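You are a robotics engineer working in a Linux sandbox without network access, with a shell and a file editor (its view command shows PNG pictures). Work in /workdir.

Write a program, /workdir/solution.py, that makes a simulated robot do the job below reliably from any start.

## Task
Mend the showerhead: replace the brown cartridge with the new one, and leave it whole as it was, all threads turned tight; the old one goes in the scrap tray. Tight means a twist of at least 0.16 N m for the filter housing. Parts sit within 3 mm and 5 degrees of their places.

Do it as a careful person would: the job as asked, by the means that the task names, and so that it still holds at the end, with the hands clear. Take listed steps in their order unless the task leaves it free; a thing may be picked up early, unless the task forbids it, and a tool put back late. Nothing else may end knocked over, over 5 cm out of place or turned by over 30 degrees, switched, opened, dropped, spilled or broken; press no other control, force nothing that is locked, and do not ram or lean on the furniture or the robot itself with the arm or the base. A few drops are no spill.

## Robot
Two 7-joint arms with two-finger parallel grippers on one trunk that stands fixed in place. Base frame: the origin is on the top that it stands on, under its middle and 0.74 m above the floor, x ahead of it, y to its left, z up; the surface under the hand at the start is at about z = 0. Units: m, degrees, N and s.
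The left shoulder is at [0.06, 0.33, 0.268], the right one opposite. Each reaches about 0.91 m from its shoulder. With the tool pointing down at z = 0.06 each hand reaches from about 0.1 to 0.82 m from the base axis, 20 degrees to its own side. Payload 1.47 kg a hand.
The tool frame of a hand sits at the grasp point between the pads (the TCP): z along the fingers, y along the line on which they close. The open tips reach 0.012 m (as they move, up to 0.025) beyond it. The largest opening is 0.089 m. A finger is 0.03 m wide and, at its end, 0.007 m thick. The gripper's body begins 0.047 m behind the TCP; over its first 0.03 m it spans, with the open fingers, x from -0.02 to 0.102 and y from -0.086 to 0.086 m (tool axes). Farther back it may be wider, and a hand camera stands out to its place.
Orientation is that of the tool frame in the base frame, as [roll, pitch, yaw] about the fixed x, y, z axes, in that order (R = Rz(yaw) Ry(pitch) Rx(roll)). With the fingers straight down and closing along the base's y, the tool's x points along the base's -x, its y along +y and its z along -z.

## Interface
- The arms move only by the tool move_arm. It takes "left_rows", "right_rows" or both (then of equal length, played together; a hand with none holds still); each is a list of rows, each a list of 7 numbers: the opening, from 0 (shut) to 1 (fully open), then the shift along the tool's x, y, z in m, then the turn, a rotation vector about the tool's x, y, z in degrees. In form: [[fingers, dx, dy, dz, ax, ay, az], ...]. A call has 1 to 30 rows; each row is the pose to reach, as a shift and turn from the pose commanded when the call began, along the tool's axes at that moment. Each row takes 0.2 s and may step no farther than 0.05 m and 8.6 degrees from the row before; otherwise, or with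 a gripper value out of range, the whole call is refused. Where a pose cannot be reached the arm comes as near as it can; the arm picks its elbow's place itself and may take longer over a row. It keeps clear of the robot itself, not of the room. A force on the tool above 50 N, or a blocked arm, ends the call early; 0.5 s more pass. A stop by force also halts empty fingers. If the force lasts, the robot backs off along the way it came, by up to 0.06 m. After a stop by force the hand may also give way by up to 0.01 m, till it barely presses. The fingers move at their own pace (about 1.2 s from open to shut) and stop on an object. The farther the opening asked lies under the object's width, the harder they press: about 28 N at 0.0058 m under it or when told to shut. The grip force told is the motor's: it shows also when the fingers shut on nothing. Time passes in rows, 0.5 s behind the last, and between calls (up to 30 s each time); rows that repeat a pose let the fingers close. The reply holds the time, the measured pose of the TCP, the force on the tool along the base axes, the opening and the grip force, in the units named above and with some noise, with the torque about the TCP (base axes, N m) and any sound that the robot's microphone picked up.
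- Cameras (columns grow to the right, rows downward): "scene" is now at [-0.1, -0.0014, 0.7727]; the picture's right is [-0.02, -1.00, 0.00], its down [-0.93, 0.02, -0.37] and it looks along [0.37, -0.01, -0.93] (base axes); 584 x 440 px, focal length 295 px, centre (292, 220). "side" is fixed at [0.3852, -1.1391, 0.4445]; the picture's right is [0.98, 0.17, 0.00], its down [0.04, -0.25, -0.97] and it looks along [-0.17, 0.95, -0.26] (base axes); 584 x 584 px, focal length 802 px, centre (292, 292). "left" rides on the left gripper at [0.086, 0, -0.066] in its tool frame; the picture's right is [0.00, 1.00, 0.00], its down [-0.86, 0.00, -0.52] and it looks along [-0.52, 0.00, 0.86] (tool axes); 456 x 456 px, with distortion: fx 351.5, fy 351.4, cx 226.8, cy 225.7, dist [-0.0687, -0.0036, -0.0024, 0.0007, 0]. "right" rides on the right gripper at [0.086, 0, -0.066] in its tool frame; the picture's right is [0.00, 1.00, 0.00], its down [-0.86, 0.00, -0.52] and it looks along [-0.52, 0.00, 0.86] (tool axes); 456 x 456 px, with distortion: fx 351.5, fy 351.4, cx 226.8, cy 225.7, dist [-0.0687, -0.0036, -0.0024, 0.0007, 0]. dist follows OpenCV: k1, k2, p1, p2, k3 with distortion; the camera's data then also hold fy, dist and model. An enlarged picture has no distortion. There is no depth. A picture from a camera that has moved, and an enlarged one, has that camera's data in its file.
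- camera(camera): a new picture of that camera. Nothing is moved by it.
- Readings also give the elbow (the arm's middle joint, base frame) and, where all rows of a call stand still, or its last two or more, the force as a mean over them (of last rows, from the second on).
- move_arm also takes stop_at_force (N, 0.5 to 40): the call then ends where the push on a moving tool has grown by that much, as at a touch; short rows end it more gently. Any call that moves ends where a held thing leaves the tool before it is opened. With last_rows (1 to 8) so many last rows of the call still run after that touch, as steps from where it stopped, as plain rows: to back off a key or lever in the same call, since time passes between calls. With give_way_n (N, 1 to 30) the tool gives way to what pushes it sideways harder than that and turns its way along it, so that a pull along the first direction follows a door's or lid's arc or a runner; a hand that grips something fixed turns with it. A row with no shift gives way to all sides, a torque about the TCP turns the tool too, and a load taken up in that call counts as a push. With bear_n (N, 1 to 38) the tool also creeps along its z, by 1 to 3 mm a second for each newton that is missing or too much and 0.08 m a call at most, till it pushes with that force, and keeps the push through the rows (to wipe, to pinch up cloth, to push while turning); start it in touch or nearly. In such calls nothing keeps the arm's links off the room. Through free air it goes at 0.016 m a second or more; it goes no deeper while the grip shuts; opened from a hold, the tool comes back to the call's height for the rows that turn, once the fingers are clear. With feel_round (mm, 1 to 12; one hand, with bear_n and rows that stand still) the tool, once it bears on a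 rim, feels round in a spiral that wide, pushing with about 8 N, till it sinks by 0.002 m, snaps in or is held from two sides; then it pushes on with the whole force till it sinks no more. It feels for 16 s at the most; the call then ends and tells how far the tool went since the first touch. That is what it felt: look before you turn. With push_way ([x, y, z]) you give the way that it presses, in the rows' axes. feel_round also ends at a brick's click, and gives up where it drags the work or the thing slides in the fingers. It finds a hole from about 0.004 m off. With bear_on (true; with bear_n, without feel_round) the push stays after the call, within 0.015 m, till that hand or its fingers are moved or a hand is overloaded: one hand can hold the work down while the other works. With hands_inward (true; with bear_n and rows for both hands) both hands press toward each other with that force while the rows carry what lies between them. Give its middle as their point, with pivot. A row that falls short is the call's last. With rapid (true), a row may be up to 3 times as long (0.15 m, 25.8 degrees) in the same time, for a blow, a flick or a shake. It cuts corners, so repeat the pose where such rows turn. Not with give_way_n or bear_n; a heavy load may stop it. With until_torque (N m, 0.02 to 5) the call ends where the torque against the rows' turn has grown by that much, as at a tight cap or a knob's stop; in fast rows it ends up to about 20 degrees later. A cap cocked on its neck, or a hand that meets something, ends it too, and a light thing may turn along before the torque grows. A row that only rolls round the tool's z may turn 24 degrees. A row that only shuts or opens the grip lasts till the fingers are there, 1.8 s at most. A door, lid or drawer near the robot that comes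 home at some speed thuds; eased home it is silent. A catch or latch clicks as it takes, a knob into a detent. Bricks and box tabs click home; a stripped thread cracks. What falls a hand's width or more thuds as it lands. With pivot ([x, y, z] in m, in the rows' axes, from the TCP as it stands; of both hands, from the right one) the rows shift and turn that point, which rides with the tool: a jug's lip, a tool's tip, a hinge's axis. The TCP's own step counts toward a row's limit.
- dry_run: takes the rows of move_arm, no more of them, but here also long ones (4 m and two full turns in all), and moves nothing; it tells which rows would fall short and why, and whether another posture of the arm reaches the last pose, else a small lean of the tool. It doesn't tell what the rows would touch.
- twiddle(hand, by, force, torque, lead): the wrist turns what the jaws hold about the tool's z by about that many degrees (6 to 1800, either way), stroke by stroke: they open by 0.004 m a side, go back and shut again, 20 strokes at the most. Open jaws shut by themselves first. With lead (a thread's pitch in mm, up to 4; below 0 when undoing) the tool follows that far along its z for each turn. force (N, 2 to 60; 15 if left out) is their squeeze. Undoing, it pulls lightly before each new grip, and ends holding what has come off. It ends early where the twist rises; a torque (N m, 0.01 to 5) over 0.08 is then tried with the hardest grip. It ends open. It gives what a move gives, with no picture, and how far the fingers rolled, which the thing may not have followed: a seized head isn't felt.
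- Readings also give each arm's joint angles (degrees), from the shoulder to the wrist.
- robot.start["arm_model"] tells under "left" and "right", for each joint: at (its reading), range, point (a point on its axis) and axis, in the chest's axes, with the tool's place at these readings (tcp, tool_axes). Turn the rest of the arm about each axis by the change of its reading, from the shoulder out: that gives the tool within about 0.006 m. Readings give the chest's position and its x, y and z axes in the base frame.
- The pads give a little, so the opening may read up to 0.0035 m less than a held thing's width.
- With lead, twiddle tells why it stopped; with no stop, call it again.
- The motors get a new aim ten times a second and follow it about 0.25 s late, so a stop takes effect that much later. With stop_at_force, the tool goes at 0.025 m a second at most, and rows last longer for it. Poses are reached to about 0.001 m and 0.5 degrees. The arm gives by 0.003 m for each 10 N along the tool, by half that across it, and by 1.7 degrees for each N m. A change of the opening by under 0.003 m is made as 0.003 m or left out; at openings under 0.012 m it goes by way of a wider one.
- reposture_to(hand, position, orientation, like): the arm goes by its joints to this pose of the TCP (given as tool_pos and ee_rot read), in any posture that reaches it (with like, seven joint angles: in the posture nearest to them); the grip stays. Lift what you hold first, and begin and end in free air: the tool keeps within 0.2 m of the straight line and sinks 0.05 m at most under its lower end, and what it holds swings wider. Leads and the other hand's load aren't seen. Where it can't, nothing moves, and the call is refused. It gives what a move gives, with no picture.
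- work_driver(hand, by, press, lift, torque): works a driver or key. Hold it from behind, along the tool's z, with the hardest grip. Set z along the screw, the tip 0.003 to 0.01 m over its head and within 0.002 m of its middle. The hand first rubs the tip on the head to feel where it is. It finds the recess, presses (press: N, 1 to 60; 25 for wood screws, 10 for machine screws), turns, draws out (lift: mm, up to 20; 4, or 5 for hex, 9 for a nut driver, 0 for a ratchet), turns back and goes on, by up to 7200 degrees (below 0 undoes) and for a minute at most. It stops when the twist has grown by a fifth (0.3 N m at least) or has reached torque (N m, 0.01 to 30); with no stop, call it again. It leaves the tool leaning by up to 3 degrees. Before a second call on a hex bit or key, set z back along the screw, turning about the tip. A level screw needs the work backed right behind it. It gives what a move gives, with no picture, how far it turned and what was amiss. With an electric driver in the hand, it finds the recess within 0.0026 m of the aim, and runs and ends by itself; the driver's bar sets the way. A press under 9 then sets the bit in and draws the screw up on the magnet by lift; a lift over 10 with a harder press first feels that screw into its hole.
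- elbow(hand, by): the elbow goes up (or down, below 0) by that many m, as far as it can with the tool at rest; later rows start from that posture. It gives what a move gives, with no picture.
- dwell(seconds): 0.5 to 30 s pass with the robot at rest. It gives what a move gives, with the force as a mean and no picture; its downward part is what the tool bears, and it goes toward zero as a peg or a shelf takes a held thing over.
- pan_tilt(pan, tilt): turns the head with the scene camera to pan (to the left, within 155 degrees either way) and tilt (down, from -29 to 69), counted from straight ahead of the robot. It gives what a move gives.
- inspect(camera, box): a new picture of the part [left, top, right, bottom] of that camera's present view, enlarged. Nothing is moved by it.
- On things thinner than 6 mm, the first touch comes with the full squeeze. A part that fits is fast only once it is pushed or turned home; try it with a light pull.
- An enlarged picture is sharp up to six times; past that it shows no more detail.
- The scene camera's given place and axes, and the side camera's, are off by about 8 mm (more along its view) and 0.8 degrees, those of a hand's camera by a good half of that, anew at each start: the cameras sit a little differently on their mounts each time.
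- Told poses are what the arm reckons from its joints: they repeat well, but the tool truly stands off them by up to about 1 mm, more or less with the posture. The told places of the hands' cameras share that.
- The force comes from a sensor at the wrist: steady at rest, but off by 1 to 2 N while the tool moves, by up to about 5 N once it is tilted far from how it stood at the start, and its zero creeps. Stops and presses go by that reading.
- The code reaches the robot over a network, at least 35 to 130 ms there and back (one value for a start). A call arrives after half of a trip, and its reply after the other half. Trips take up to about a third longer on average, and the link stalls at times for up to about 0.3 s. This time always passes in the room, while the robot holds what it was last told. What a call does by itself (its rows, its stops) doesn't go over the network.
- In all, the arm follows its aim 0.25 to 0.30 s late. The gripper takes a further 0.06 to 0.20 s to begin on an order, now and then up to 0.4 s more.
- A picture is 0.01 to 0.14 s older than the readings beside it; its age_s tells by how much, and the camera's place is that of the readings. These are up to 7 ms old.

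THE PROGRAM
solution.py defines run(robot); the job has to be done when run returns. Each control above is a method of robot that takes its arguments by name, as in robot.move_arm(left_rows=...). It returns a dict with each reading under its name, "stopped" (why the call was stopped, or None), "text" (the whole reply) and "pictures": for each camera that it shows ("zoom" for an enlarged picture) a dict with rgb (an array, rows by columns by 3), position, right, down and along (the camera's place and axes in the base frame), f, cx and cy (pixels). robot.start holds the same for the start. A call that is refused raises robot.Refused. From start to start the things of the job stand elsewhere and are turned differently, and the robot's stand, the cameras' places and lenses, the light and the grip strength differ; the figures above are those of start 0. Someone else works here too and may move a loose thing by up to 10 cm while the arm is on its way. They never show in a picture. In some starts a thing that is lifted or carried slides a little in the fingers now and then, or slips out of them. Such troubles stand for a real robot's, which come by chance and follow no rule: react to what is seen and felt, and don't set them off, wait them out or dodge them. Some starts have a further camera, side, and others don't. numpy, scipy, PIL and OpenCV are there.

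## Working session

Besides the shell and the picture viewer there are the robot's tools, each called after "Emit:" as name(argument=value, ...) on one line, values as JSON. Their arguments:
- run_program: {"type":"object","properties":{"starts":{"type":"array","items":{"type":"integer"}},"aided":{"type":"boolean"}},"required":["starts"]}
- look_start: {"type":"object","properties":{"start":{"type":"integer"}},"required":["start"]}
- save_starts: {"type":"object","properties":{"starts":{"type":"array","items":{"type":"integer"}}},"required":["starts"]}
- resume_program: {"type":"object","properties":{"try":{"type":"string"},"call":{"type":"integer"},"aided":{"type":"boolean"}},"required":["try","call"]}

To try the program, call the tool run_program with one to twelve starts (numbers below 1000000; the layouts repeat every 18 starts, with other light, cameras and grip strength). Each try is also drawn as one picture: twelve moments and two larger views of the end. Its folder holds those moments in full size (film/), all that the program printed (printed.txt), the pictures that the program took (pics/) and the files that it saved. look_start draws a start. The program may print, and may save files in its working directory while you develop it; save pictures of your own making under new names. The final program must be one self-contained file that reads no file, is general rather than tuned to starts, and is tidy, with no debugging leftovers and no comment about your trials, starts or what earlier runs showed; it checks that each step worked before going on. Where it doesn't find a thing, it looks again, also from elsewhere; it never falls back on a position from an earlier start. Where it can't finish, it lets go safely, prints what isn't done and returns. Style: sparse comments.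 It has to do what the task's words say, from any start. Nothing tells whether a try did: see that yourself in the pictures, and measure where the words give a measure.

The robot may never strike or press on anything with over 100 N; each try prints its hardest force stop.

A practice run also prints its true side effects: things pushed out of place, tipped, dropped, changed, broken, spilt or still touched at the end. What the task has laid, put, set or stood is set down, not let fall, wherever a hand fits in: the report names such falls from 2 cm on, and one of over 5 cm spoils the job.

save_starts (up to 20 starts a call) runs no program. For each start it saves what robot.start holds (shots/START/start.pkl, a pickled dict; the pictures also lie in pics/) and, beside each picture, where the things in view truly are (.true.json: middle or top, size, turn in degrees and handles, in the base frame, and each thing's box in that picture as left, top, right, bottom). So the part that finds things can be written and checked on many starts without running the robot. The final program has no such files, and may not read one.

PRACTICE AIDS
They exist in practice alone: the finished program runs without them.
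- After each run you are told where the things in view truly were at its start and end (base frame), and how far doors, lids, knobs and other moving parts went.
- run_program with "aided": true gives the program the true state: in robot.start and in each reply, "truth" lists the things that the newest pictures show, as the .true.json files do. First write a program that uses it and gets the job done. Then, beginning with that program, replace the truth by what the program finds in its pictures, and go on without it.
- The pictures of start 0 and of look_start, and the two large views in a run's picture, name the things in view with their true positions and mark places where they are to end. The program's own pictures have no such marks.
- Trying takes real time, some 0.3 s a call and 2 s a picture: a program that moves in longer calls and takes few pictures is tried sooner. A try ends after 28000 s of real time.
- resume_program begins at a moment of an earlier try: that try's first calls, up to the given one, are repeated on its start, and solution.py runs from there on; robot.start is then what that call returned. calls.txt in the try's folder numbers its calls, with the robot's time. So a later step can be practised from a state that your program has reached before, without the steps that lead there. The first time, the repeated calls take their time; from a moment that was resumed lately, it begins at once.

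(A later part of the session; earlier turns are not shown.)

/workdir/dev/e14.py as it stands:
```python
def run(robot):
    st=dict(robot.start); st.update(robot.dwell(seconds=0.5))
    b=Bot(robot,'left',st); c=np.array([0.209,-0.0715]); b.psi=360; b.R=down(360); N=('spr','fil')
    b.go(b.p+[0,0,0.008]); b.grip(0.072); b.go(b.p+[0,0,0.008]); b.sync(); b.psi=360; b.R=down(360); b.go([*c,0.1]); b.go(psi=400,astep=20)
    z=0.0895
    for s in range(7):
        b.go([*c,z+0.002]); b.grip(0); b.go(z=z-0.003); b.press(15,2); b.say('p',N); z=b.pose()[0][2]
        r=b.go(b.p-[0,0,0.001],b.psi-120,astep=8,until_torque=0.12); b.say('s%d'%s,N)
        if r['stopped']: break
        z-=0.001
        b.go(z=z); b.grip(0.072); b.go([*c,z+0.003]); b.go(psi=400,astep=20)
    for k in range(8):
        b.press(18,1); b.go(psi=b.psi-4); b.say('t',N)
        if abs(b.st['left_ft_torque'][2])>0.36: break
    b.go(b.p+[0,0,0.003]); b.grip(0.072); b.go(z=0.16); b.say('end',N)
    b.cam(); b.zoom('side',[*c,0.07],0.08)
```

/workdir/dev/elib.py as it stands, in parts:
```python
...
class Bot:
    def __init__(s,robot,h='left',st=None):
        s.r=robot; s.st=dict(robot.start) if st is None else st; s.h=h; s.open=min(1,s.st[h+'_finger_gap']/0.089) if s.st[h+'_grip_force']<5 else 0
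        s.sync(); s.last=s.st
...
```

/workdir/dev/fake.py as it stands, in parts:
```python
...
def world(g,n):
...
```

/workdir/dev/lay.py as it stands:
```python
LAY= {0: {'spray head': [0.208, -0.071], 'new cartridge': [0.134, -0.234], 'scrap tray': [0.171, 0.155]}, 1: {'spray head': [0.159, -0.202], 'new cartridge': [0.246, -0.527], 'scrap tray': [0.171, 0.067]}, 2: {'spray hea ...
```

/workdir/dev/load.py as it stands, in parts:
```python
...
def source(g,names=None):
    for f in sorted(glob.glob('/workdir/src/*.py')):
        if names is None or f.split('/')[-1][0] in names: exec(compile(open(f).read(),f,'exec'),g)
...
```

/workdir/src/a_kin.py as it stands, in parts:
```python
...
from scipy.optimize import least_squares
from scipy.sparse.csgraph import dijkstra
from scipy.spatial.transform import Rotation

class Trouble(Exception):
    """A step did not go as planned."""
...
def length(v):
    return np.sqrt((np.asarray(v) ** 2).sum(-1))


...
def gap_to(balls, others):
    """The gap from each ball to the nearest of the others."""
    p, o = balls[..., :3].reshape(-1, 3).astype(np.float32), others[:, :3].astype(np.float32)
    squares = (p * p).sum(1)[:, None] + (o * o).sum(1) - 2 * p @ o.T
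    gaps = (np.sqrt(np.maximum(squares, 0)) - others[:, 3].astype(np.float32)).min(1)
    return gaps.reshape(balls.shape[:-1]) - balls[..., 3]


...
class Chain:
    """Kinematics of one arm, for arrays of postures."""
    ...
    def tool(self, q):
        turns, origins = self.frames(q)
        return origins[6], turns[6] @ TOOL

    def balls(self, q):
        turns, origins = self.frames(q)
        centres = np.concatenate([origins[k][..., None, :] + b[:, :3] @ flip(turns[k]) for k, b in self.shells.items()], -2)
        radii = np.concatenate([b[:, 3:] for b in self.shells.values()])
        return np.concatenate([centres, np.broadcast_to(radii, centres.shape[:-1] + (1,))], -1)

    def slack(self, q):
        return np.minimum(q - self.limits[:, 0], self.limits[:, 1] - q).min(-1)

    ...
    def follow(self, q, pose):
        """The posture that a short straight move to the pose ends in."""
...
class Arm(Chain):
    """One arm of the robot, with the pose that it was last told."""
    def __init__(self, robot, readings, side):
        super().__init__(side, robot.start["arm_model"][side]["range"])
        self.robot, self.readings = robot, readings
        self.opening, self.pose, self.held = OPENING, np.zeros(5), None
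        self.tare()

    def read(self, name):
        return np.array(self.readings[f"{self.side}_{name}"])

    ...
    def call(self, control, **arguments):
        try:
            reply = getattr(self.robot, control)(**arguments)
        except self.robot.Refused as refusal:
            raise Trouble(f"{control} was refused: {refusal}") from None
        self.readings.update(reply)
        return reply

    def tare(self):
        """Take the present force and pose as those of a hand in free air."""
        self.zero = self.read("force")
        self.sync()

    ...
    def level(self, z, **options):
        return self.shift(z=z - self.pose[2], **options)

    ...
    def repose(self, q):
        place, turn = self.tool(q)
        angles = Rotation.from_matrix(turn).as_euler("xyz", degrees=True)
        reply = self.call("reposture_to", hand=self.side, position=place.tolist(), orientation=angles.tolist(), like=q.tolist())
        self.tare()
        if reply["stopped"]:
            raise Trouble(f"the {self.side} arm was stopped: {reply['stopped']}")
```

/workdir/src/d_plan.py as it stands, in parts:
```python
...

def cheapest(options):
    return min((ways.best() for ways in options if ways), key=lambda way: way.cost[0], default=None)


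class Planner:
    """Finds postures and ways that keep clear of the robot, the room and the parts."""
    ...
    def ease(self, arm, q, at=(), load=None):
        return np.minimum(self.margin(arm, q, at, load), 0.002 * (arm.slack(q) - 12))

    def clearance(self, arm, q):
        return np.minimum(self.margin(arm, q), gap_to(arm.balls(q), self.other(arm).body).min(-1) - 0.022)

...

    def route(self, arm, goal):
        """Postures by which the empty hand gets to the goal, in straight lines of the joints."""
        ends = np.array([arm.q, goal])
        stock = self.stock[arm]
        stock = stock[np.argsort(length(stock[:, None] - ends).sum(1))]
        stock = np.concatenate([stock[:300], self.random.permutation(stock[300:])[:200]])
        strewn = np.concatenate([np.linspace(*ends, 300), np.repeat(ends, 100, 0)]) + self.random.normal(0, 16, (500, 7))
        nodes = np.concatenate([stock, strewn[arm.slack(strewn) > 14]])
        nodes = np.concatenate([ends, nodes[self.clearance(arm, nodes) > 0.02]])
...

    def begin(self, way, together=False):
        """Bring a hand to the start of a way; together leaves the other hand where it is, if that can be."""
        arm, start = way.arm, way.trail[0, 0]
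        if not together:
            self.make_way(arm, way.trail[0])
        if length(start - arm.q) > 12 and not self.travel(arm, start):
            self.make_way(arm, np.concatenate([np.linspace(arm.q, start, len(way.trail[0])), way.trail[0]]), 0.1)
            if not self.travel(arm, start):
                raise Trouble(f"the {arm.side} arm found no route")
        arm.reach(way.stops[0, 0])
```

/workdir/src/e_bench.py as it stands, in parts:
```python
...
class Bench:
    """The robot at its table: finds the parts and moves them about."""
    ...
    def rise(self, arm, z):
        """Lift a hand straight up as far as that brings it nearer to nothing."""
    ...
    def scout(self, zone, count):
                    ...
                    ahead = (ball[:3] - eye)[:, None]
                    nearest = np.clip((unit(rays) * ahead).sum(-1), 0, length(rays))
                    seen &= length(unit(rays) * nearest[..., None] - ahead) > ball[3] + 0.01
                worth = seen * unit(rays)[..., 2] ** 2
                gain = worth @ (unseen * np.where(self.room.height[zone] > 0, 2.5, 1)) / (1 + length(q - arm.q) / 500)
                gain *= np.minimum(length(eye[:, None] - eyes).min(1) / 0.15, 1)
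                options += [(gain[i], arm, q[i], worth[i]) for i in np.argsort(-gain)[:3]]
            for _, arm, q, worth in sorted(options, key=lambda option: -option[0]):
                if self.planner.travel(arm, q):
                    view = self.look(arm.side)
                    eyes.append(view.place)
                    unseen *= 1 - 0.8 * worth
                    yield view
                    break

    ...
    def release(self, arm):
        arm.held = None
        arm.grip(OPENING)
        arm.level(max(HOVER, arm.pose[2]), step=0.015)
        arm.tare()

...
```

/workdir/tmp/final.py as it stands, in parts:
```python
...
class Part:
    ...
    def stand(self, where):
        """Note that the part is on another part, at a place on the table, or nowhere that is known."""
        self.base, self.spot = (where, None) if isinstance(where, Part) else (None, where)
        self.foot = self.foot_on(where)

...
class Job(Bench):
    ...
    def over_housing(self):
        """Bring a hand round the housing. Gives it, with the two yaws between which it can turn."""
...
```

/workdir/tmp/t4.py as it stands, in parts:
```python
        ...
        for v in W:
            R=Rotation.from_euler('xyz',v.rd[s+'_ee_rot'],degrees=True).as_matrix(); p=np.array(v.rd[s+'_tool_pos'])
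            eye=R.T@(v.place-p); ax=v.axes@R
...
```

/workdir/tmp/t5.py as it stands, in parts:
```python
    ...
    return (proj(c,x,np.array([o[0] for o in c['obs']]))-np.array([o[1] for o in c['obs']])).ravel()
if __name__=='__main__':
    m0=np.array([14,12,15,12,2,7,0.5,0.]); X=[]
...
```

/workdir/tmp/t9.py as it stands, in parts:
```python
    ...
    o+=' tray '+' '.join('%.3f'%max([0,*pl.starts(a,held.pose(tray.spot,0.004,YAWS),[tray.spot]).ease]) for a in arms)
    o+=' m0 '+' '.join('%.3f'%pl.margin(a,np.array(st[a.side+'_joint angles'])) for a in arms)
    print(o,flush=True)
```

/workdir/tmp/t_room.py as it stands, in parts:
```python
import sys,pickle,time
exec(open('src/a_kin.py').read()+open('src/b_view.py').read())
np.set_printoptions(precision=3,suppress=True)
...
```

```bash
cd /workdir && cat dev/mk.sh dev/debug.py dev/load.py dev/fake.py; ls dev tmp data runs | head -150
```

```text
#!/bin/bash
cd /workdir; cat src/*.py > tmp/final.py; if [ "$1" = final ]; then cp tmp/final.py solution.py; else cat tmp/final.py dev/debug.py $1 > solution.py; fi; python -m py_compile solution.py; python -m pyflakes tmp/final.py 2>/dev/null; wc -l tmp/final.py


# ---- practice only
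import pickle, time, traceback
np.set_printoptions(precision=4, suppress=True, linewidth=170)
LOG = open("log.txt", "w")
def note(*a):
    print(*a, file=LOG, flush=True)
_say = print
NAMES = {"vitamin cartridge": "vitamin cartridge"}
def truth(rd, name):
    for t in rd.get("truth", []) or []:
        if t["name"] == name and ("centre" in t or name == "scrap tray"):
            return t
class Spy:
    def __init__(s, robot):
        s.robot, s.n, s.start, s.Refused, s.rd = robot, 0, robot.start, robot.Refused, dict(robot.start)
    def __getattr__(s, name):
        def call(**k):
            s.n += 1
            r = getattr(s.robot, name)(**k); s.rd.update(r)
            extra = [l for l in r["text"].split("\n") if not l.startswith(("left_", "right_", "chest", "head pan", "time_s", "taken")) and "joints allow" not in l and l.strip()]
            extra = [e for e in extra if "changed by as much as was asked" not in e]
            if extra and name != "camera": note("  #%d" % s.n, name, [e[:230] for e in extra])
            return r
        return call
def wrap_method(cls, name, after):
    f = getattr(cls, name)
    def g(self, *a, **k):
        t = time.process_time(); r = f(self, *a, **k); after(self, a, r, time.process_time() - t); return r
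    setattr(cls, name, g)
def located(self, a, r, t):
    part = a[0]; tr = truth(SPY.rd, part.name)
    err = None if not (r and tr) else ((part.place - (tr.get("centre") or tr["top"])[:2]) * 1000).round(1)
    note("#%d locate" % SPY.n, part.name, a[1][-1].name, r, part.place, "err", err, "z %.3f" % a[1][-1].place[2], tr and tr.get("tilt"))
    if len(a[1]) < 4:
        v = a[1][-1]
        LOOKS.append(dict(n=SPY.n, name=part.name, foot=part.foot, found=r, place=part.place, rgb=np.uint8(v.rgb.clip(0, 255)), hidden=np.packbits(v.hidden > 0.5), cam=(v.name, v.lens, v.place, v.axes),
                          tone=self.tones.get(v.name), truth=SPY.rd.get("truth"), arms={x.side: (x.pose, x.held and x.held.part.name) for x in self.arms}))
LOOKS = []
wrap_method(Bench, "locate", located)
wrap_method(Planner, "transfer", lambda s, a, r, t: note("#%d transfer" % SPY.n, a[0].name, r and (r.arm.side, getattr(r.where, "name", r.where), "tilt", r.held.tilt, "ease %.3f" % r.ease[0], r.stops[0, :, 3].round(), r.stops[0, :, 2]), "%.1fs" % t))
wrap_method(Planner, "route", lambda s, a, r, t: note("#%d route" % SPY.n, a[0].side, None if r is None else len(r), "%.1fs" % t))
wrap_method(Planner, "begin", lambda s, a, r, t: note("#%d begin" % SPY.n, a[0].arm.side, a[0].arm.pose, "dq", abs(a[0].arm.q - a[0].trail[0, 0]).max().round(), "ease %.3f" % a[0].ease[0], getattr(a[0], "span", "")))
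def print(*a, **k):
    if k: return _say(*a, **k)
    note("#%d" % SPY.n, *a)
    if str(a[0]).startswith(("Stopped", "Trying", "END", "Trace")): _say("#%d" % SPY.n, str(a[0]).split(" Not done")[0], *a[1:])
_run = run
def run(robot):
    global SPY
    SPY = Spy(robot)
    try:
        _run(SPY)
    except Exception:
        print(traceback.format_exc()[-1500:])
    LOG.close(); pickle.dump(LOOKS, open('looks.pkl', 'wb'))
import pickle,sys,numpy as np,glob
sys.path.insert(0,'/workdir/dev')
from lay import LAY
np.set_printoptions(precision=4,suppress=True,linewidth=170)
def source(g,names=None):
    for f in sorted(glob.glob('/workdir/src/*.py')):
        if names is None or f.split('/')[-1][0] in names: exec(compile(open(f).read(),f,'exec'),g)
class Fake:
    def __init__(s,start): s.start=start
def survey(n):
    return pickle.load(open(f'/workdir/data/survey{n}.pkl','rb'))
from load import *
import time
def world(g,n):
    G=type('G',(),g); st,log=survey(n); rd=dict(st); robot=Fake(st)
    arms=[g['Arm'](robot,rd,s) for s in('left','right')]; M={a.side:g['Mount'](a) for a in arms}
    View,GRID=g['View'],g['GRID']
    for s in M: M[s].correct(View(s,st['pictures'][s]))
    V=[]
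    for c,p,r in log[:-1]:
        rd.update(r); v=View(c,p)
        if c in M: v=M[c].correct(v)
        v.hide(np.vstack([g['TRUNK']]+[a.body[a.link<6] if a.side==c else a.body for a in arms])); V.append(v)
    near=GRID[(abs(GRID[...,0]-0.1)<0.12)&(abs(GRID[...,1])<0.3)]
    tone=np.median(np.concatenate([v.tones(near) for v in V[:5]]),0)
    for v in V[:5]: v.mark_table(tone)
    room=g['Room'](V[:5])
    for v in V[5:]: v.mark_table(np.median(v.tones(GRID[room.space>0.02]),0)); room.carve(v)
    room.clear()
    for a in arms: a.tare()
    return st,rd,arms,room,V
def parts(g):
    Part,Head,Tray=g['Part'],g['Head'],g['Tray']
    head=Head("spray head",g['PALE'],0.055,(0.01,0.01),0.024,0.099,0.0575)
    housing=Part("housing",g['PALE'],0.029,(0.066,0.066),0.087,0.055,0.0575,0.044); housing.base=head
    old=Part("brown",g['BROWN'],0.021,(0.048,0.048),0.054,0.056,0.041,0.024); old.base=head
    new=Part("new cartridge",g['PALE'],0.021,(0,0.048),0.054,0.056,0.041,0.024)
    tray=Tray("scrap tray",g['RED'],0.09,(0,0),0.022)
    return head,housing,old,new,tray
data:
pans0.pkl
pans1.pkl
pans10.pkl
pans11.pkl
pans12.pkl
pans13.pkl
pans14.pkl
pans15.pkl
pans16.pkl
pans17.pkl
pans2.pkl
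pans3.pkl
pans4.pkl
pans5.pkl
pans6.pkl
pans7.pkl
pans8.pkl
pans9.pkl
survey0.pkl
survey1.pkl
survey10.pkl
survey11.pkl
survey12.pkl
survey13.pkl
survey14.pkl
survey15.pkl
survey16.pkl
survey17.pkl
survey2.pkl
survey3.pkl
survey4.pkl
survey5.pkl
survey6.pkl
survey7.pkl
survey8.pkl
survey9.pkl

dev:
body.py
debug.py
e1.py
e10.py
e11.py
e12.py
e13.py
e14.py
e15.py
e2.py
e3.py
e4.py
e5.py
e6.py
e7.py
e8.py
e9.py
elib.py
fake.py
k2.py
kin.py
lay.py
load.py
mk.sh
survey.py

runs:
002_start0
003_start0
004_start0
005_start13
005_start4
006_start0
007_start0
008_start0
009_start0
010_start0
011_start0
012_start0
013_start0
014_start0
015_start0
016_start0
017_start0
018_start0
019_start0
020_start0
021_start7
021_start9
022_start0
022_start1
022_start2
022_start3
022_start4
022_start5
022_start6
022_start7
022_start8
023_start10
023_start11
023_start12
023_start13
023_start14
023_start15
023_start16
023_start17
023_start9
024_start13
024_start8
025_start0
025_start1
025_start2
025_start3
025_start4
025_start5
025_start6
025_start7
025_start8
026_start10
026_start11
026_start12
026_start13
026_start14
026_start15
026_start16
026_start17
026_start9
027_start11
028_start11
029_start11

tmp:
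an.py
an2.py
cams.pkl
chroma.py
final.py
gen.py
h.py
m_scene_0.png
m_scene_1.png
m_scene_2.png
m_side_0.png
m_side_1.png
m_side_2.png
mont.py
o1.txt
o2.txt
ortho.py
ov.py
q.py
```

```bash
cd /workdir && sed 's/array//g; s/  */ /g' runs/029_start11/log.txt | cut -c1-230 | tail -120; cat runs/029_start11/printed.txt
```

```text
#112 transfer filter housing ('left', ([ 0.08, -0.16]), 'tilt', 0, 'ease 0.022', ([60., 60., 60., 42., 24., 24., 24.]), ([0.19 , 0.1085, 0.176 , 0.176 , 0.176 , 0.055 , 0.19 ])) 4.9s
#113 route right 3 0.9s
#118 route left 2 0.1s
#120 begin left [ 0.1608 -0.0276 0.1902 60.2 -0. ] dq 1.0 ease 0.022 
#121 locate spray head left True [ 0.1606 -0.027 ] err [0.6 1. ] z 0.259 0
#125 locate spray head left True [ 0.1604 -0.027 ] err [0.4 1. ] z 0.236 0
#129 transfer filter housing ('left', ([ 0.2 , -0.14]), 'tilt', 0, 'ease 0.020', ([60., 60., 54., 48., 48., 48.]), ([0.1085, 0.176 , 0.176 , 0.176 , 0.055 , 0.19 ])) 0.1s
#147 landed filter housing 0.0 [0.5 0.7 3.6]
#150 transfer vitamin cartridge ('left', ([ 0.08, -0.14]), 'tilt', 0, 'ease 0.027', ([ 24., 24., 24., -12., -48., -48., -48.]), ([0.19 , 0.0985, 0.1195, 0.1195, 0.1195, 0.0265, 0.19 ])) 4.8s
#151 route left 2 0.1s
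#155 begin left [ 0.1606 -0.027 0.1896 24.2002 -0.1 ] dq 1.0 ease 0.027 
#156 locate spray head left True [ 0.1608 -0.0272] err [0.8 0.8] z 0.259 0
#160 locate spray head left True [ 0.1606 -0.0268] err [0.6 1.2] z 0.208 0
#165 transfer vitamin cartridge ('left', ([ 0.08, -0.14]), 'tilt', 0, 'ease 0.027', ([ 24., 24., -12., -48., -48., -48.]), ([0.0985, 0.1195, 0.1195, 0.1195, 0.0265, 0.19 ])) 0.1s
#181 landed vitamin cartridge -0.4 [ 0.1 -0.3 3.8]
#189 route left None 5.5s
#189 route left None 5.4s
#189 route left 2 0.1s
#191 route right 3 0.1s
#196 begin right [ 0.1553 -0.0293 0.1898 204.0776 15.0002] dq 2.0 ease 0.016 
#197 locate spray head right True [ 0.1604 -0.028 ] err [0.4 0. ] z 0.226 0
#197 route left 2 0.1s
#202 begin left [ 0.2481 -0.0082 0.1599 11.9 44.9 ] dq 0.0 ease 0.016 
#203 locate spray head right True [ 0.1604 -0.0278] err [0.4 0.2] z 0.226 0
#214 fork 0.0422 [ 0. -0.4 7.8]
#218 gap 0.0411 [-0.2 -0.3 0.8]
#219 pull [ 0.7 0.5 -6.9] [-0.2 -0.4 7.2]
#220 pulled [-0.1 0.6 -0.8] [-0.1 -0.6 6.9] 0.0411
#226 transfer brown cartridge ('right', 'scrap tray', 'tilt', 15.0, 'ease 0.015', ([204., 204., 138., 72., 72., 72.]), ([0.1643, 0.1815, 0.1815, 0.1815, 0.0645, 0.19 ])) 0.1s
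#226 route left None 3.8s
#226 route left None 3.2s
#226 route left None 3.3s
#226 route left None 4.1s
#226 route left None 3.9s
#226 Trying again: the left arm could not make way.
#228 transfer brown cartridge ('right', 'scrap tray', 'tilt', 15.0, 'ease 0.015', ([204., 204., 138., 72., 72., 72.]), ([0.1643, 0.1815, 0.1815, 0.1815, 0.0645, 0.19 ])) 0.1s
#228 route left None 3.3s
#228 route left None 3.4s
#228 route left None 3.9s
#228 route left None 3.7s
#228 route left None 3.7s
#228 Trying again: the left arm could not make way.
#230 transfer brown cartridge ('right', 'scrap tray', 'tilt', 15.0, 'ease 0.015', ([204., 204., 138., 72., 72., 72.]), ([0.1643, 0.1815, 0.1815, 0.1815, 0.0645, 0.19 ])) 0.1s
#230 route left None 4.2s
#230 route left None 3.9s
#230 route left None 2.8s
#230 route left None 2.7s
#230 route left None 2.6s
#230 Trying again: the left arm could not make way.
#232 transfer brown cartridge ('right', 'scrap tray', 'tilt', 15.0, 'ease 0.015', ([204., 204., 138., 72., 72., 72.]), ([0.1643, 0.1815, 0.1815, 0.1815, 0.0645, 0.19 ])) 0.1s
#232 route left None 2.4s
#232 route left None 2.7s
#232 route left None 2.7s
#232 route left None 2.6s
#232 route left None 2.6s
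#232 Trying again: the left arm could not make way.
#234 transfer brown cartridge ('right', 'scrap tray', 'tilt', 15.0, 'ease 0.015', ([204., 204., 138., 72., 72., 72.]), ([0.1643, 0.1815, 0.1815, 0.1815, 0.0645, 0.19 ])) 0.1s
#234 route left None 2.8s
#234 route left None 2.6s
#234 route left None 2.6s
#234 route left None 2.9s
#234 route left None 2.9s
#234 Trying again: the left arm could not make way.
#236 transfer brown cartridge ('right', 'scrap tray', 'tilt', 15.0, 'ease 0.015', ([204., 204., 138., 72., 72., 72.]), ([0.1643, 0.1815, 0.1815, 0.1815, 0.0645, 0.19 ])) 0.1s
#236 route left None 3.0s
#236 route left None 3.2s
#236 route left None 3.0s
#236 route left None 3.9s
#236 route left None 3.9s
#236 Trying again: the left arm could not make way.
#238 transfer brown cartridge ('right', 'scrap tray', 'tilt', 15.0, 'ease 0.015', ([204., 204., 138., 72., 72., 72.]), ([0.1643, 0.1815, 0.1815, 0.1815, 0.0645, 0.19 ])) 0.1s
#238 route left None 4.0s
#238 route left None 4.6s
#238 route left None 3.8s
#238 route left None 4.1s
#238 route left 4 1.6s
#249 locate scrap tray right True [0.2316 0.1627] err [ 4.6 14.7] z 0.218 None
#260 landed brown cartridge 0.6 [0. 0.6 3.4]
#264 transfer new cartridge ('left', 'spray head', 'tilt', 0, 'ease 0.008', ([348., 348., 348., 354., 360., 360., 360.]), ([0.19 , 0.056, 0.127, 0.127, 0.127, 0.08 , 0.19 ])) 1.5s
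#265 route right 3 0.7s
#270 route left None 4.3s
#270 route right 2 0.1s
#271 route left None 4.0s
#271 Trying again: the left arm found no route.
#275 transfer new cartridge ('left', 'spray head', 'tilt', 0, 'ease 0.008', ([348., 348., 348., 354., 360., 360., 360.]), ([0.19 , 0.056, 0.127, 0.127, 0.127, 0.08 , 0.19 ])) 1.5s
#276 route left None 4.5s
#276 route right 2 0.1s
#277 route left None 5.1s
#277 Trying again: the left arm found no route.
#281 transfer new cartridge ('left', 'spray head', 'tilt', 0, 'ease 0.008', ([348., 348., 348., 354., 360., 360., 360.]), ([0.19 , 0.056, 0.127, 0.127, 0.127, 0.08 , 0.19 ])) 1.9s
#282 route left None 5.3s
#282 route right 2 0.1s
#283 route left None 4.8s
#283 Trying again: the left arm found no route.
#287 transfer new cartridge ('left', 'spray head', 'tilt', 0, 'ease 0.008', ([348., 348., 348., 354., 360., 360., 360.]), ([0.19 , 0.056, 0.127, 0.127, 0.127, 0.08 , 0.19 ])) 1.8s
#288 route left None 5.8s
#288 route right 2 0.1s
#289 route left None 5.7s
#289 Trying again: the left arm found no route.
#293 transfer new cartridge ('left', 'spray head', 'tilt', 0, 'ease 0.008', ([348., 348., 348., 354., 360., 360., 360.]), ([0.19 , 0.056, 0.127, 0.127, 0.127, 0.08 , 0.19 ])) 1.4s
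#294 route left None 4.1s
#294 route right 2 0.1s
#297 route left None 3.8s
#297 Trying again: the left arm found no route.
#301 transfer new cartridge ('left', 'spray head', 'tilt', 0, 'ease 0.008', ([348., 348., 348., 354., 360., 360., 360.]), ([0.19 , 0.056, 0.127, 0.127, 0.127, 0.08 , 0.19 ])) 1.4s
#302 route left None 3.9s
#302 route right 2 0.1s
#303 route left None 4.0s
#303 Trying again: the left arm found no route.
#307 transfer new cartridge ('left', 'spray head', 'tilt', 0, 'ease 0.008', ([348., 348., 348., 354., 360., 360., 360.]), ([0.19 , 0.056, 0.127, 0.127, 0.127, 0.08 , 0.19 ])) 1.6s
#308 route left None 4.6s
#308 route right 2 0.1s
#310 route left None 5.6s
#310 Trying again: the left arm found no route.
#314 transfer new cartridge ('left', 'spray head', 'tilt', 0, 'ease 0.008', ([348., 348., 348., 354., 360., 360., 360.]), ([0.19 , 0.056, 0.127, 0.127, 0.127, 0.08 , 0.19 ])) 2.0s
#315 route left None 5.9s
#315 route right 2 0.1s
#317 route left None 5.7s
#317 Trying again: the left arm found no route.
#321 Stopped: the new cartridge could not be moved. Not done: put in the new cartridge; press the new cartridge home; put back the vitamin cartridge and the strainer; put on the filter housing; screw the filter housing tight; stan
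#226 Trying again: the left arm could not make way.
#228 Trying again: the left arm could not make way.
#230 Trying again: the left arm could not make way.
#232 Trying again: the left arm could not make way.
#234 Trying again: the left arm could not make way.
#236 Trying again: the left arm could not make way.
#271 Trying again: the left arm found no route.
#277 Trying again: the left arm found no route.
#283 Trying again: the left arm found no route.
#289 Trying again: the left arm found no route.
#297 Trying again: the left arm found no route.
#303 Trying again: the left arm found no route.
#310 Trying again: the left arm found no route.
#317 Trying again: the left arm found no route.
#321 Stopped: the new cartridge could not be moved.
```

```bash
cd /workdir && sed -n '220,228p;262,272p' runs/029_start11/calls.txt | cut -c1-260; ls runs/029_start11; cat dev/lay.py | head -30; ls -la --time-style=full-iso runs | tail -4
```

```text
220 335.3 s move_arm
221 336.3 s move_arm
222 337.1 s move_arm
223 337.8 s move_arm
224 338.6 s move_arm
225 339.6 s move_arm
226 341.0 s move_arm
227 360.9 s move_arm
228 362.1 s move_arm
262 498.1 s move_arm
263 499.9 s move_arm
264 502.2 s move_arm
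265 504.9 s move_arm
266 507.8 s reposture_to
267 509.2 s reposture_to
268 511.3 s reposture_to
269 513.4 s reposture_to
270 514.8 s reposture_to
271 520.4 s reposture_to
272 525.4 s move_arm
calls.txt
film
film.png
log.txt
looks.pkl
pics
printed.txt
solution.py
LAY= {0: {'spray head': [0.208, -0.071], 'new cartridge': [0.134, -0.234], 'scrap tray': [0.171, 0.155]}, 1: {'spray head': [0.159, -0.202], 'new cartridge': [0.246, -0.527], 'scrap tray': [0.171, 0.067]}, 2: {'spray head': [0.155, 0.225], 'new cartridge': [0.247, 0.025], 'scrap tray': [0.226, 0.478]}, 3: {'spray head': [0.109, -0.151], 'new cartridge': [0.254, -0.403], 'scrap tray': [0.211, 0.051]}, 4: {'spray head': [0.198, 0.268], 'new cartridge': [0.098, 0.121], 'scrap tray': [0.095, 0.516]}, 5: {'spray head': [0.049, 0.172], 'new cartridge': [0.154, 0.02], 'scrap tray': [0.29, 0.368]}, 6: {'spray head': [0.181, -0.111], 'new cartridge': [0.183, -0.36], 'scrap tray': [0.125, 0.106]}, 7: {'spray head': [0.128, 0.04], 'new cartridge': [0.046, 0.152], 'scrap tray': [0.079, -0.189]}, 8: {'spray head': [0.112, 0.174], 'new cartridge': [0.105, -0.004], 'scrap tray': [0.267, 0.385]}, 9: {'spray head': [0.157, -0.002], 'new cartridge': [0.073, 0.169], 'scrap tray': [0.034, -0.188]}, 10: {'spray head': [0.187, 0.247], 'new cartridge': [0.276, 0.002], 'scrap tray': [0.21, 0.478]}, 11: {'spray head': [0.161, -0.027], 'new cartridge': [0.182, -0.245], 'scrap tray': [0.227, 0.148]}, 12: {'spray head': [0.123, 0.178], 'new cartridge': [0.248, 0.201], 'scrap tray': [0.204, 0.461]}, 13: {'spray head': [0.195, -0.346], 'new cartridge': [0.2, -0.459], 'scrap tray': [0.136, -0.121]}, 14: {'spray head': [0.207, 0.291], 'new cartridge': [0.241, 0.042], 'scrap tray': [0.109, 0.541]}, 15: {'spray head': [0.169, 0.213], 'new cartridge':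 [0.177, -0.042], 'scrap tray': [0.103, 0.554]}, 16: {'spray head': [0.214, 0.213], 'new cartridge': [0.158, -0.033], 'scrap tray': [0.181, 0.484]}, 17: {'spray head': [0.079, 0.144], 'new cartridge': [0.216, 0.087], 'scrap tray': [0.219, 0.329]}}
drwxr-xr-x  4 agent agent 4096 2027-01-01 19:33:02.077800367 +0000 026_start9
drwxr-xr-x  4 agent agent 4096 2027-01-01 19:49:42.681842570 +0000 027_start11
drwxr-xr-x  4 agent agent 4096 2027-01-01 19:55:41.805857718 +0000 028_start11
drwxr-xr-x  4 agent agent 4096 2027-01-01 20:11:41.409898192 +0000 029_start11
```

```bash
cd /workdir && python - <<'EOF'
import re
s=open('src/d_plan.py').read()
a=s.index('    def route(self, arm, goal):'); b=s.index('    def begin(self')
new='''    def route(self, arm, goals):
        """Postures by which the empty hand gets to one of the goals, in straight lines of the joints."""
        ends = np.array([arm.q, *goals])
        least = self.clearance(arm, ends) - 0.002

        def advance(a, b, berth):
            """The last clear posture on each line from a to b."""
            q = np.linspace(a, b, 2 + int(abs(b - a).max() / 3), axis=1)
            needed = np.minimum((least + 0.0002 * length(q[..., None, :] - ends)).min(-1), berth)
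            clear = (self.clearance(arm, q) >= needed) & (arm.slack(q) >= min(arm.slack(ends).min(), 12))
            return q[np.arange(len(q)), np.cumprod(clear[:, 1:], 1).sum(1)]

        trees = Tree(ends[:1]), Tree(ends[1:])
        for attempt in range(150):
            berth = np.interp(attempt, (16, 90), (0.015, 0.002))
            growing, other = trees[::1 if attempt % 2 else -1]
            tips = growing.nodes
            if attempt:
                strewn = self.random.choice(tips, 20) + self.random.normal(0, 25, (20, 7))
                aims = np.concatenate([self.random.choice(self.stock[arm], 12), strewn])
                parents = growing.nearest(aims)
                steps = aims - tips[parents]
                steps *= np.minimum(30 / abs(steps).max(1, keepdims=True), 1)
                tips = growing.add(parents, advance(tips[parents], tips[parents] + steps, berth))
            if len(tips):
                tips = tips[np.argsort(length(tips - other.nodes[other.nearest(tips)]))[:3]]
                parents = other.nearest(tips)
                reached = advance(other.nodes[parents], tips, berth)
                other.add(parents, reached)
                for tip in tips[length(reached - tips) < 1e-6]:
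                    way, rest = [arm.q], trees[0].branch(tip)[-2::-1] + trees[1].branch(tip)[1:]
                    while rest:
                        ahead = np.array(rest)
                        open_to = length(advance(way[-1] + 0 * ahead, ahead, berth) - ahead) < 1e-6
                        skip = max(np.flatnonzero(open_to), default=0)
                        way, rest = way + [rest[skip]], rest[skip + 1:]
                    return way
        return None

    def travel(self, arm, goals):
        way = self.route(arm, goals)
        if way is None:
            return False
        for a, b in zip(way, way[1:]):
            for q in np.linspace(a, b, 2 + int(abs(b - a).max() / 35))[1:]:
                arm.repose(q)
        return True

    def make_way(self, arm, postures, berth=0.05):
        """Take the other arm out of the space that this one needs in the postures."""
        other = self.other(arm)
        needed = arm.balls(postures[np.linspace(0, len(postures) - 1, 10).astype(int)]).reshape(-1, 4)
        if gap_to(other.body, needed).min() > berth:
            return
        stock = self.random.permutation(self.stock[other])[:700]
        stock = stock[self.clearance(other, stock) > 0.02]
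        gaps = np.concatenate([gap_to(other.balls(some), needed).min(-1) for some in np.array_split(stock, 4)])
        order = np.argsort(length(stock - other.q) - 3000 * np.minimum(gaps, berth + 0.06))[:12]
        if not self.travel(other, stock[order[gaps[order] > 0.025]]):
            raise Trouble(f"the {other.side} arm could not make way")

'''
s=s[:a]+new+s[b:]
s=s.replace('''def cheapest(options):''','''class Tree:
    """Postures, each joined to an earlier one by a clear line."""

    def __init__(self, roots):
        self.nodes, self.parents = roots, np.full(len(roots), -1)

    def nearest(self, postures):
        return length(postures[:, None] - self.nodes).argmin(1)

    def add(self, parents, postures):
        new = length(postures - self.nodes[parents]) > 1e-6
        self.nodes, self.parents = np.concatenate([self.nodes, postures[new]]), np.concatenate([self.parents, parents[new]])
        return postures[new]

    def branch(self, posture):
        """The postures from this one back to its root."""
        index, postures = self.nearest(posture[None])[0], []
        while index >= 0:
            postures.append(self.nodes[index])
            index = self.parents[index]
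        return postures


def cheapest(options):''')
s=s.replace("not self.travel(arm, start)","not self.travel(arm, [start])")
open('src/d_plan.py','w').write(s)
s=open('src/e_bench.py').read()
s=s.replace("self.planner.travel(arm, q):","self.planner.travel(arm, [q]):")
open('src/e_bench.py','w').write(s)
s=open('src/a_kin.py').read()
s=s.replace("from scipy.sparse.csgraph import dijkstra\n","")
open('src/a_kin.py','w').write(s)
EOF
cat > dev/sim.py <<'EOF'
"""offline kinematic run of the whole job: python dev/sim.py n [n...]"""
from load import *
import time, fake, traceback
g=globals(); source(g)
T0=time.process_time()
class Kin:
    class Refused(Exception): pass
    def __init__(s,st,rd):
        s.start=st; s.ch={k:Chain(k,st['arm_model'][k]['range']) for k in('left','right')}
        s.q={k:np.array(rd[k+'_joint angles'],float) for k in s.ch}; s.n=0; s.rng=np.random.default_rng(1); s.gap={k:0.089 for k in s.ch}
    def reply(s):
        s.n+=1; r=dict(stopped=None,text='')
        for k,c in s.ch.items():
            p,R=c.tool(s.q[k]); r[k+'_tool_pos']=p; r[k+'_ee_rot']=Rotation.from_matrix(R).as_euler('xyz',degrees=True); r[k+'_joint angles']=s.q[k].copy()
            r[k+'_force']=np.zeros(3); r[k+'_ft_torque']=np.zeros(3); r[k+'_finger_gap']=s.gap[k]; r[k+'_grip_force']=28
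        return r
    def move_arm(s,**k):
        for side,c in s.ch.items():
            rows=k.get(side+'_rows')
            if rows:
                p,R=c.tool(s.q[side])
                for row in rows:
                    R2=R@Rotation.from_rotvec(row[4:],degrees=True).as_matrix()
                    pose=np.array([*(p+R@row[1:4]),math.degrees(math.atan2(R2[0,1],-R2[1,1])),math.degrees(math.atan2(-R2[2,0],-R2[2,2]))])
                    for _ in range(2): s.q[side]=c.follow(s.q[side],pose)
                    if c.slack(s.q[side])<2: print('   !! joint limit',side,s.q[side].round())
        return s.reply()
    def reposture_to(s,hand,position,orientation,like):
        c=s.ch[hand]; q=np.array(like); p,R=c.tool(q)
        s.q[hand]=q; return s.reply()
    def dwell(s,**k): return s.reply()
def wrapm(cls,name,after):
    f=getattr(cls,name)
    def h(self,*a,**k):
        t=time.process_time(); r=f(self,*a,**k); after(self,a,r,time.process_time()-t); return r
    setattr(cls,name,h)
V=len(sys.argv)>1 and sys.argv[-1]=='v'
def routed(s,a,r,t):
    if r is None or t>1.5: print('   route',a[0].side,None if r is None else len(r),'%.1fs'%t,a[0].q.round(),np.array(a[1])[:1].round(),len(a[1]))
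    if r is None: pickle.dump((N,[x.q for x in s.arms],[(p.place,p.foot) for p in s.parts],a[0].side,a[1]),open('/workdir/tmp/fail_%d_%d.pkl'%(N,s.arms[0].robot.n),'wb'))
wrapm(Planner,'route',routed)
wrapm(Planner,'transfer',lambda s,a,r,t: (V or t>8 or not r or r.ease[0]<0.006) and print('  transfer',a[0].name,r and (r.arm.side,getattr(r.where,'name',r.where),'tilt',r.held.tilt,'ease %.3f'%r.ease[0]),'%.1fs'%t))
def land(a,z,f): a.level(z); return z
Arm.land=land; Arm.bear=lambda *a:True
def grip(a,o):
    a.opening=o; a.robot.gap[a.side]=o if o>0.045 else 0.0575; a.call('dwell'); return a.robot.gap[a.side]
Arm.grip=grip; Bench.holds=lambda *a:True; Bench.sight=lambda *a,**k:True
_p=print
def print(*a,**k):
    if a and a[0] in('landed','break','fork','gap','pull','pulled','home','snug','tight'): return
    _p(*a,flush=True,**k)
def job_for(n):
    global N; N=n
    st,rd,arms,room,Vs=fake.world(g,n)
    robot=Kin(st,st); job=Job(robot); job.call('dwell')
    for a in job.arms: a.tare()
    def survey(wanted):
        job.room=room
        for p in wanted: p.stand(np.array(LAY[n][p.name]))
        room.clear([(p.place,p.radius) for p in wanted])
        job.planner=Planner(job.arms,room,job.parts)
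        for a in job.arms: job.rise(a,0.325)
    job.survey=survey
    return job
if __name__=='__main__':
  for n in [int(x) for x in sys.argv[1:] if x!='v']:
    t=time.process_time(); job=job_for(n); print('== layout',n)
    job.screw_on=lambda: job.release(job.over_housing()[0])
    job.unscrew=job.screw_on
    try:
        for name,step in job.steps():
            if V: print(' ',name)
            step()
        print('   done %.0fs'%(time.process_time()-t))
    except Trouble as e: print('   FAILED',name,e)
EOF
cd dev && OMP_NUM_THREADS=1 OPENBLAS_NUM_THREADS=1 timeout 550 python sim.py 11 v
```

```text
== layout 11
  find the parts
  make room to work
bench [ 0.161 -0.027] [ 0.161 -0.027] 0.02 1
  take off the filter housing
  transfer filter housing ('left', array([ 0.06, -0.12]), 'tilt', 0, 'ease 0.022') 3.2s
  transfer filter housing ('left', array([ 0.06, -0.12]), 'tilt', 0, 'ease 0.024') 0.0s
  take off the strainer and the vitamin cartridge
  transfer vitamin cartridge ('left', array([ 0.3 , -0.02]), 'tilt', 0, 'ease 0.033') 0.6s
  transfer vitamin cartridge ('left', array([ 0.3 , -0.02]), 'tilt', 0, 'ease 0.033') 0.0s
  pull out the brown cartridge
  put the brown cartridge in the scrap tray
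  transfer brown cartridge ('right', 'scrap tray', 'tilt', 15.0, 'ease 0.035') 0.0s
  put in the new cartridge
  transfer new cartridge ('left', 'spray head', 'tilt', 0, 'ease 0.016') 1.6s
  transfer new cartridge ('left', 'spray head', 'tilt', 0, 'ease 0.016') 0.0s
  press the new cartridge home
  put back the vitamin cartridge and the strainer
  transfer vitamin cartridge ('left', 'spray head', 'tilt', 0, 'ease 0.031') 0.7s
  transfer vitamin cartridge ('left', 'spray head', 'tilt', 0, 'ease 0.031') 0.0s
  put on the filter housing
  transfer filter housing ('left', 'spray head', 'tilt', 0, 'ease 0.030') 0.5s
  transfer filter housing ('left', 'spray head', 'tilt', 0, 'ease 0.030') 0.0s
  screw the filter housing tight
  stand the showerhead in its place
   done 15s/workdir/src/d_plan.py:309: RuntimeWarning: divide by zero encountered in divide
  steps *= np.minimum(30 / abs(steps).max(1, keepdims=True), 1)
```

```bash
cd /workdir && sed -i 's|steps \*= np.minimum(30 / abs(steps).max(1, keepdims=True), 1)|steps *= 30 / np.maximum(abs(steps).max(1, keepdims=True), 30)|' src/d_plan.py && cat > dev/simall.sh <<'EOF'
#!/bin/bash
cd /workdir/dev; export OMP_NUM_THREADS=1 OPENBLAS_NUM_THREADS=1; rm -f ../tmp/fail_*.pkl ../tmp/sim_*.txt
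echo ${@:-0 1 2 3 4 5 6 7 8 9 10 11 12 13 14 15 16 17} | tr ' ' '\n' | xargs -P2 -I{} sh -c 'timeout 400 python sim.py {} > ../tmp/sim_{}.txt 2>&1'
for n in ${@:-0 1 2 3 4 5 6 7 8 9 10 11 12 13 14 15 16 17}; do sed 's/array//g; s/  */ /g' ../tmp/sim_$n.txt | cut -c1-190 | uniq | head -14; done
EOF
chmod +x dev/simall.sh; dev/simall.sh
```

```text
== layout 0
bench [ 0.208 -0.071] [ 0.208 -0.071] 0.02 1
 transfer new cartridge ('left', ([ 0.04, -0.16]), 'tilt', 20, 'ease 0.007') 10.5s
 done 35s
== layout 1
bench [ 0.159 -0.202] [ 0.28 -0.12] 0.021 9
 done 75s
== layout 2
bench [0.155 0.225] [ 0.18 -0.1 ] 0.025 8
Traceback (most recent call last):
 File "/workdir/dev/sim.py", line 73, in <module>
 step()
 ~~~~^^
 File "/workdir/src/f_job.py", line 30, in <lambda>
 ("take off the strainer and the vitamin cartridge", lambda: self.bring(self.vitamin, None)),
 ~~~~~~~~~~^^^^^^^^^^^^^^^^^^^^
 File "/workdir/src/e_bench.py", line 249, in bring
 arm = next((arm for arm in self.arms if arm.held), None) or self.fetch(part, where)
 ~~~~~~~~~~^^^^^^^^^^^^^
 File "/workdir/src/e_bench.py", line 170, in fetch
 way = self.approach(part, lambda: self.planner.transfer(part, self.planner.grasps(part), where), check)
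== layout 3
bench [ 0.109 -0.151] [ 0.109 -0.151] 0.024 1
 route right None 4.0s [-152. 14. 26. 76. 2. 96. 60.] [[135. -27. -86. 134. -3. 88. 36.]] 1
 done 23s
== layout 4
bench [0.198 0.268] [0.24 0.14] 0.025 5
 transfer brown cartridge ('right', ([0.2 , 0.38]), 'tilt', 15.0, 'ease 0.005') 1.6s
 done 32s
== layout 5
bench [0.049 0.172] [0.28 0.18] 0.012 10
 route left 6 3.3s [-154. 25. 93. 100. -32. 97. 156.] [[-53. -17. 141. 134. 151. -63. 144.]] 1
 route left 8 3.2s [-52. -17. 141. 134. 151. -63. 144.] [[ 10. -70. -54. 137. 143. -67. 156.]] 12
 route right 7 2.4s [ 69. 5. 94. 100. -1. 86. 36.] [[ 48. 19. 22. 100. -8. 62. 12.]] 1
 done 63s
== layout 6
bench [ 0.181 -0.111] [ 0.181 -0.111] 0.029 1
 transfer brown cartridge ('right', ([ 0.3 , -0.06]), 'tilt', 15.0, 'ease 0.002') 5.9s
 done 32s
== layout 7
bench [0.128 0.04 ] [0.128 0.04 ] 0.016 1
 done 21s
== layout 8
bench [0.112 0.174] [0.26 0.2 ] 0.015 9
 route right 5 1.8s [ 88. 18. 70. 81. -35. 86. -108.] [[ 25. 13. 67. 131. -76. 54. -60.]] 1
 transfer new cartridge None 0.0s
Trying again: no hand can get at the new cartridge.
 transfer new cartridge None 0.0s
Trying again: no hand can get at the new cartridge.
 transfer new cartridge None 0.0s
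Trying again: no hand can get at the new cartridge.
 transfer new cartridge None 0.0s
Trying again: no hand can get at the new cartridge.
 transfer new cartridge None 0.0s
Trying again: no hand can get at the new cartridge.
 transfer new cartridge None 0.0s
== layout 9
bench [ 0.157 -0.002] [ 0.157 -0.002] 0.015 2
 transfer brown cartridge ('left', ([0.24, 0.08]), 'tilt', 15.0, 'ease 0.011') 10.0s
 done 49s
== layout 10
bench [0.187 0.247] [0.14 0.14] 0.025 6
 transfer spray head ('right', ([0.14, 0.14]), 'tilt', 0, 'ease 0.001') 68.5s
 transfer spray head ('right', ([0.14, 0.14]), 'tilt', 0, 'ease 0.001') 14.8s
 transfer spray head ('right', ([0.187, 0.247]), 'tilt', 0, 'ease 0.001') 58.3s
 transfer spray head ('right', ([0.187, 0.247]), 'tilt', 0, 'ease 0.001') 5.3s
 done 212s
== layout 11
bench [ 0.161 -0.027] [ 0.161 -0.027] 0.02 1
 done 18s
== layout 12
bench [0.123 0.178] [0.12 0.16] 0.014 5
 transfer vitamin cartridge ('right', ([0.22, 0.3 ]), 'tilt', 0, 'ease 0.017') 9.7s
 route right 8 2.8s [-10. -19. 36. 107. 16. 95. 36.] [[ -23. -82. 84. 88. -136. -71. 60.]] 1
 transfer brown cartridge ('left', ([0.3 , 0.34]), 'tilt', 15.0, 'ease 0.005') 1.8s
 route right 8 1.6s [ -23. -82. 84. 88. -136. -71. 60.] [[ -50. -25. 102. 104. -140. -73. 84.]] 12
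 done 42s
== layout 13
bench [ 0.195 -0.346] [0.2 0.08] 0.021 25
 route left 4 3.2s [ 95. -1. -44. 108. 2. 74. -108.] [[ 94. -12. 52. 112. 17. 78. -108.]] 6
 route left 5 1.8s [ 94. -12. 52. 112. 17. 78. -108.] [[-49. -32. 56. 150. 54. 94. 24.]] 1
 done 46s
== layout 14
bench [0.207 0.291] [0.22 0.28] 0.016 2
 done 19s
== layout 15
bench [0.169 0.213] [0.16 0.08] 0.016 7
 transfer brown cartridge None 5.8s
Trying again: there is no way to carry the brown cartridge.
 transfer brown cartridge None 6.0s
Trying again: there is no way to carry the brown cartridge.
 transfer brown cartridge None 6.0s
Trying again: there is no way to carry the brown cartridge.
 transfer brown cartridge None 6.0s
Trying again: there is no way to carry the brown cartridge.
 transfer brown cartridge None 5.9s
Trying again: there is no way to carry the brown cartridge.
 transfer brown cartridge None 5.9s
Trying again: there is no way to carry the brown cartridge.
== layout 16
bench [0.214 0.213] [0.214 0.213] 0.028 1
 transfer brown cartridge ('left', 'scrap tray', 'tilt', 15.0, 'ease 0.003') 5.4s
 done 30s
== layout 17
bench [0.079 0.144] [0.079 0.144] 0.023 1
 done 12s
```

```bash
cd /workdir && tail -12 tmp/sim_2.txt; cd dev; export OMP_NUM_THREADS=1 OPENBLAS_NUM_THREADS=1; (timeout 300 python sim.py 8 v | head -20 | cut -c1-200) & (timeout 300 python sim.py 15 v | head -14 | cut -c1-200); wait
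```

```text
  File "/workdir/src/d_plan.py", line 327, in travel
    way = self.route(arm, goals)
  File "/workdir/dev/sim.py", line 35, in h
    t=time.process_time(); r=f(self,*a,**k); after(self,a,r,time.process_time()-t); return r
                             ~^^^^^^^^^^^^^
  File "/workdir/src/d_plan.py", line 312, in route
    tips = tips[np.argsort(length(tips - other.nodes[other.nearest(tips)]))[:3]]
                                                     ~~~~~~~~~~~~~^^^^^^
  File "/workdir/src/d_plan.py", line 74, in nearest
    return length(postures[:, None] - self.nodes).argmin(1)
           ~~~~~~~~~~~~~~~~~~~~~~~~~~~~~~~~~~~~~~~~~~~~~^^^
ValueError: attempt to get argmin of an empty sequence
== layout 8
  find the parts
  make room to work
bench [0.112 0.174] [0.26 0.2 ] 0.015 9
  transfer spray head ('right', array([0.26, 0.2 ]), 'tilt', 0, 'ease 0.022') 0.4s
  transfer spray head ('right', array([0.26, 0.2 ]), 'tilt', 0, 'ease 0.024') 0.0s
  take off the filter housing
  transfer filter housing ('left', array([0.44, 0.38]), 'tilt', 0, 'ease 0.021') 1.4s
  transfer filter housing ('left', array([0.44, 0.38]), 'tilt', 0, 'ease 0.024') 0.4s
  take off the strainer and the vitamin cartridge
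  transfer vitamin cartridge ('left', array([0.18, 0.1 ]), 'tilt', 0, 'ease 0.015') 3.3s
  transfer vitamin cartridge ('left', array([0.18, 0.1 ]), 'tilt', 0, 'ease 0.015') 0.3s
  pull out the brown cartridge
   route right 5 1.7s [  88.   18.   70.   81.  -35.   86. -108.] [[ 25.  13.  67. 131. -76.  54. -60.]] 1
  put the brown cartridge in the scrap tray
  transfer brown cartridge ('left', 'scrap tray', 'tilt', 15.0, 'ease 0.011') 0.1s
  put in the new cartridge
  transfer new cartridge None 0.0s
Trying again: no hand can get at the new cartridge.
  transfer new cartridge None 0.0s
== layout 15
  find the parts
  make room to work
bench [0.169 0.213] [0.16 0.08] 0.016 7
  transfer spray head ('right', array([0.16, 0.08]), 'tilt', 0, 'ease 0.017') 0.6s
  transfer spray head ('right', array([0.16, 0.08]), 'tilt', 0, 'ease 0.017') 0.0s
  take off the filter housing
  transfer filter housing ('right', array([0.2 , 0.22]), 'tilt', 0, 'ease 0.021') 3.6s
  transfer filter housing ('right', array([0.2 , 0.22]), 'tilt', 0, 'ease 0.015') 0.1s
  take off the strainer and the vitamin cartridge
  transfer vitamin cartridge ('right', array([0.04, 0.16]), 'tilt', 0, 'ease 0.029') 0.3s
  transfer vitamin cartridge ('right', array([0.04, 0.16]), 'tilt', 0, 'ease 0.029') 0.1s
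  pull out the brown cartridge
  put the brown cartridge in the scrap trayTraceback (most recent call last):
  File "/workdir/src/e_bench.py", line 249, in bring
    arm = next((arm for arm in self.arms if arm.held), None) or self.fetch(part, where)
                                                                ~~~~~~~~~~^^^^^^^^^^^^^
  File "/workdir/src/e_bench.py", line 170, in fetch
    way = self.approach(part, lambda: self.planner.transfer(part, self.planner.grasps(part), where), check)
  File "/workdir/src/e_bench.py", line 152, in approach
    raise Trouble(f"no hand can get at the {part.name}")
Trouble: no hand can get at the new cartridge

During handling of the above exception, another exception occurred:

Traceback (most recent call last):
  File "/workdir/dev/sim.py", line 73, in <module>
    step()
    ~~~~^^
  File "/workdir/src/f_job.py", line 33, in <lambda>
    ("put in the new cartridge", lambda: self.bring(self.new, self.head)),
                                         ~~~~~~~~~~^^^^^^^^^^^^^^^^^^^^^
  File "/workdir/src/e_bench.py", line 255, in bring
    print(f"Trying again: {trouble}.")
    ~~~~~^^^^^^^^^^^^^^^^^^^^^^^^^^^^^
  File "/workdir/dev/sim.py", line 51, in print
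    _p(*a,flush=True,**k)
    ~~^^^^^^^^^^^^^^^^^^^
BrokenPipeError: [Errno 32] Broken pipe
Exception ignored on flushing sys.stdout:
BrokenPipeError: [Errno 32] Broken pipe
Traceback (most recent call last):
  File "/workdir/dev/sim.py", line 73, in <module>
    step()
    ~~~~^^
  File "/workdir/src/f_job.py", line 32, in <lambda>
    ("put the brown cartridge in the scrap tray", lambda: self.bring(self.old, self.tray)),
                                                          ~~~~~~~~~~^^^^^^^^^^^^^^^^^^^^^
  File "/workdir/src/e_bench.py", line 250, in bring
    if self.deliver(arm, where):
       ~~~~~~~~~~~~^^^^^^^^^^^^
  File "/workdir/src/e_bench.py", line 192, in deliver
    way = self.planner.transfer(part, [(held, self.planner.here(arm))], where)
  File "/workdir/dev/sim.py", line 35, in h
    t=time.process_time(); r=f(self,*a,**k); after(self,a,r,time.process_time()-t); return r
                                             ~~~~~^^^^^^^^^^^^^^^^^^^^^^^^^^^^^^^^
  File "/workdir/dev/sim.py", line 42, in <lambda>
    wrapm(Planner,'transfer',lambda s,a,r,t: (V or t>8 or not r or r.ease[0]<0.006) and print('  transfer',a[0].name,r and (r.arm.side,getattr(r.where,'name',r.where),'tilt',r.held.tilt,'ease %.3f'%r.ease[0]),'%.1fs'%t))
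                                                                                        ~~~~~^^^^^^^^^^^^^^^^^^^^^^^^^^^^^^^^^^^^^^^^^^^^^^^^^^^^^^^^^^^^^^^^^^^^^^^^^^^^^^^^^^^^^^^^^^^^^^^^^^^^^^^^^^^^^^^^^^^^^^^^^^^^^^
  File "/workdir/dev/sim.py", line 51, in print
    _p(*a,flush=True,**k)
    ~~^^^^^^^^^^^^^^^^^^^
BrokenPipeError: [Errno 32] Broken pipe
Exception ignored on flushing sys.stdout:
BrokenPipeError: [Errno 32] Broken pipe
```

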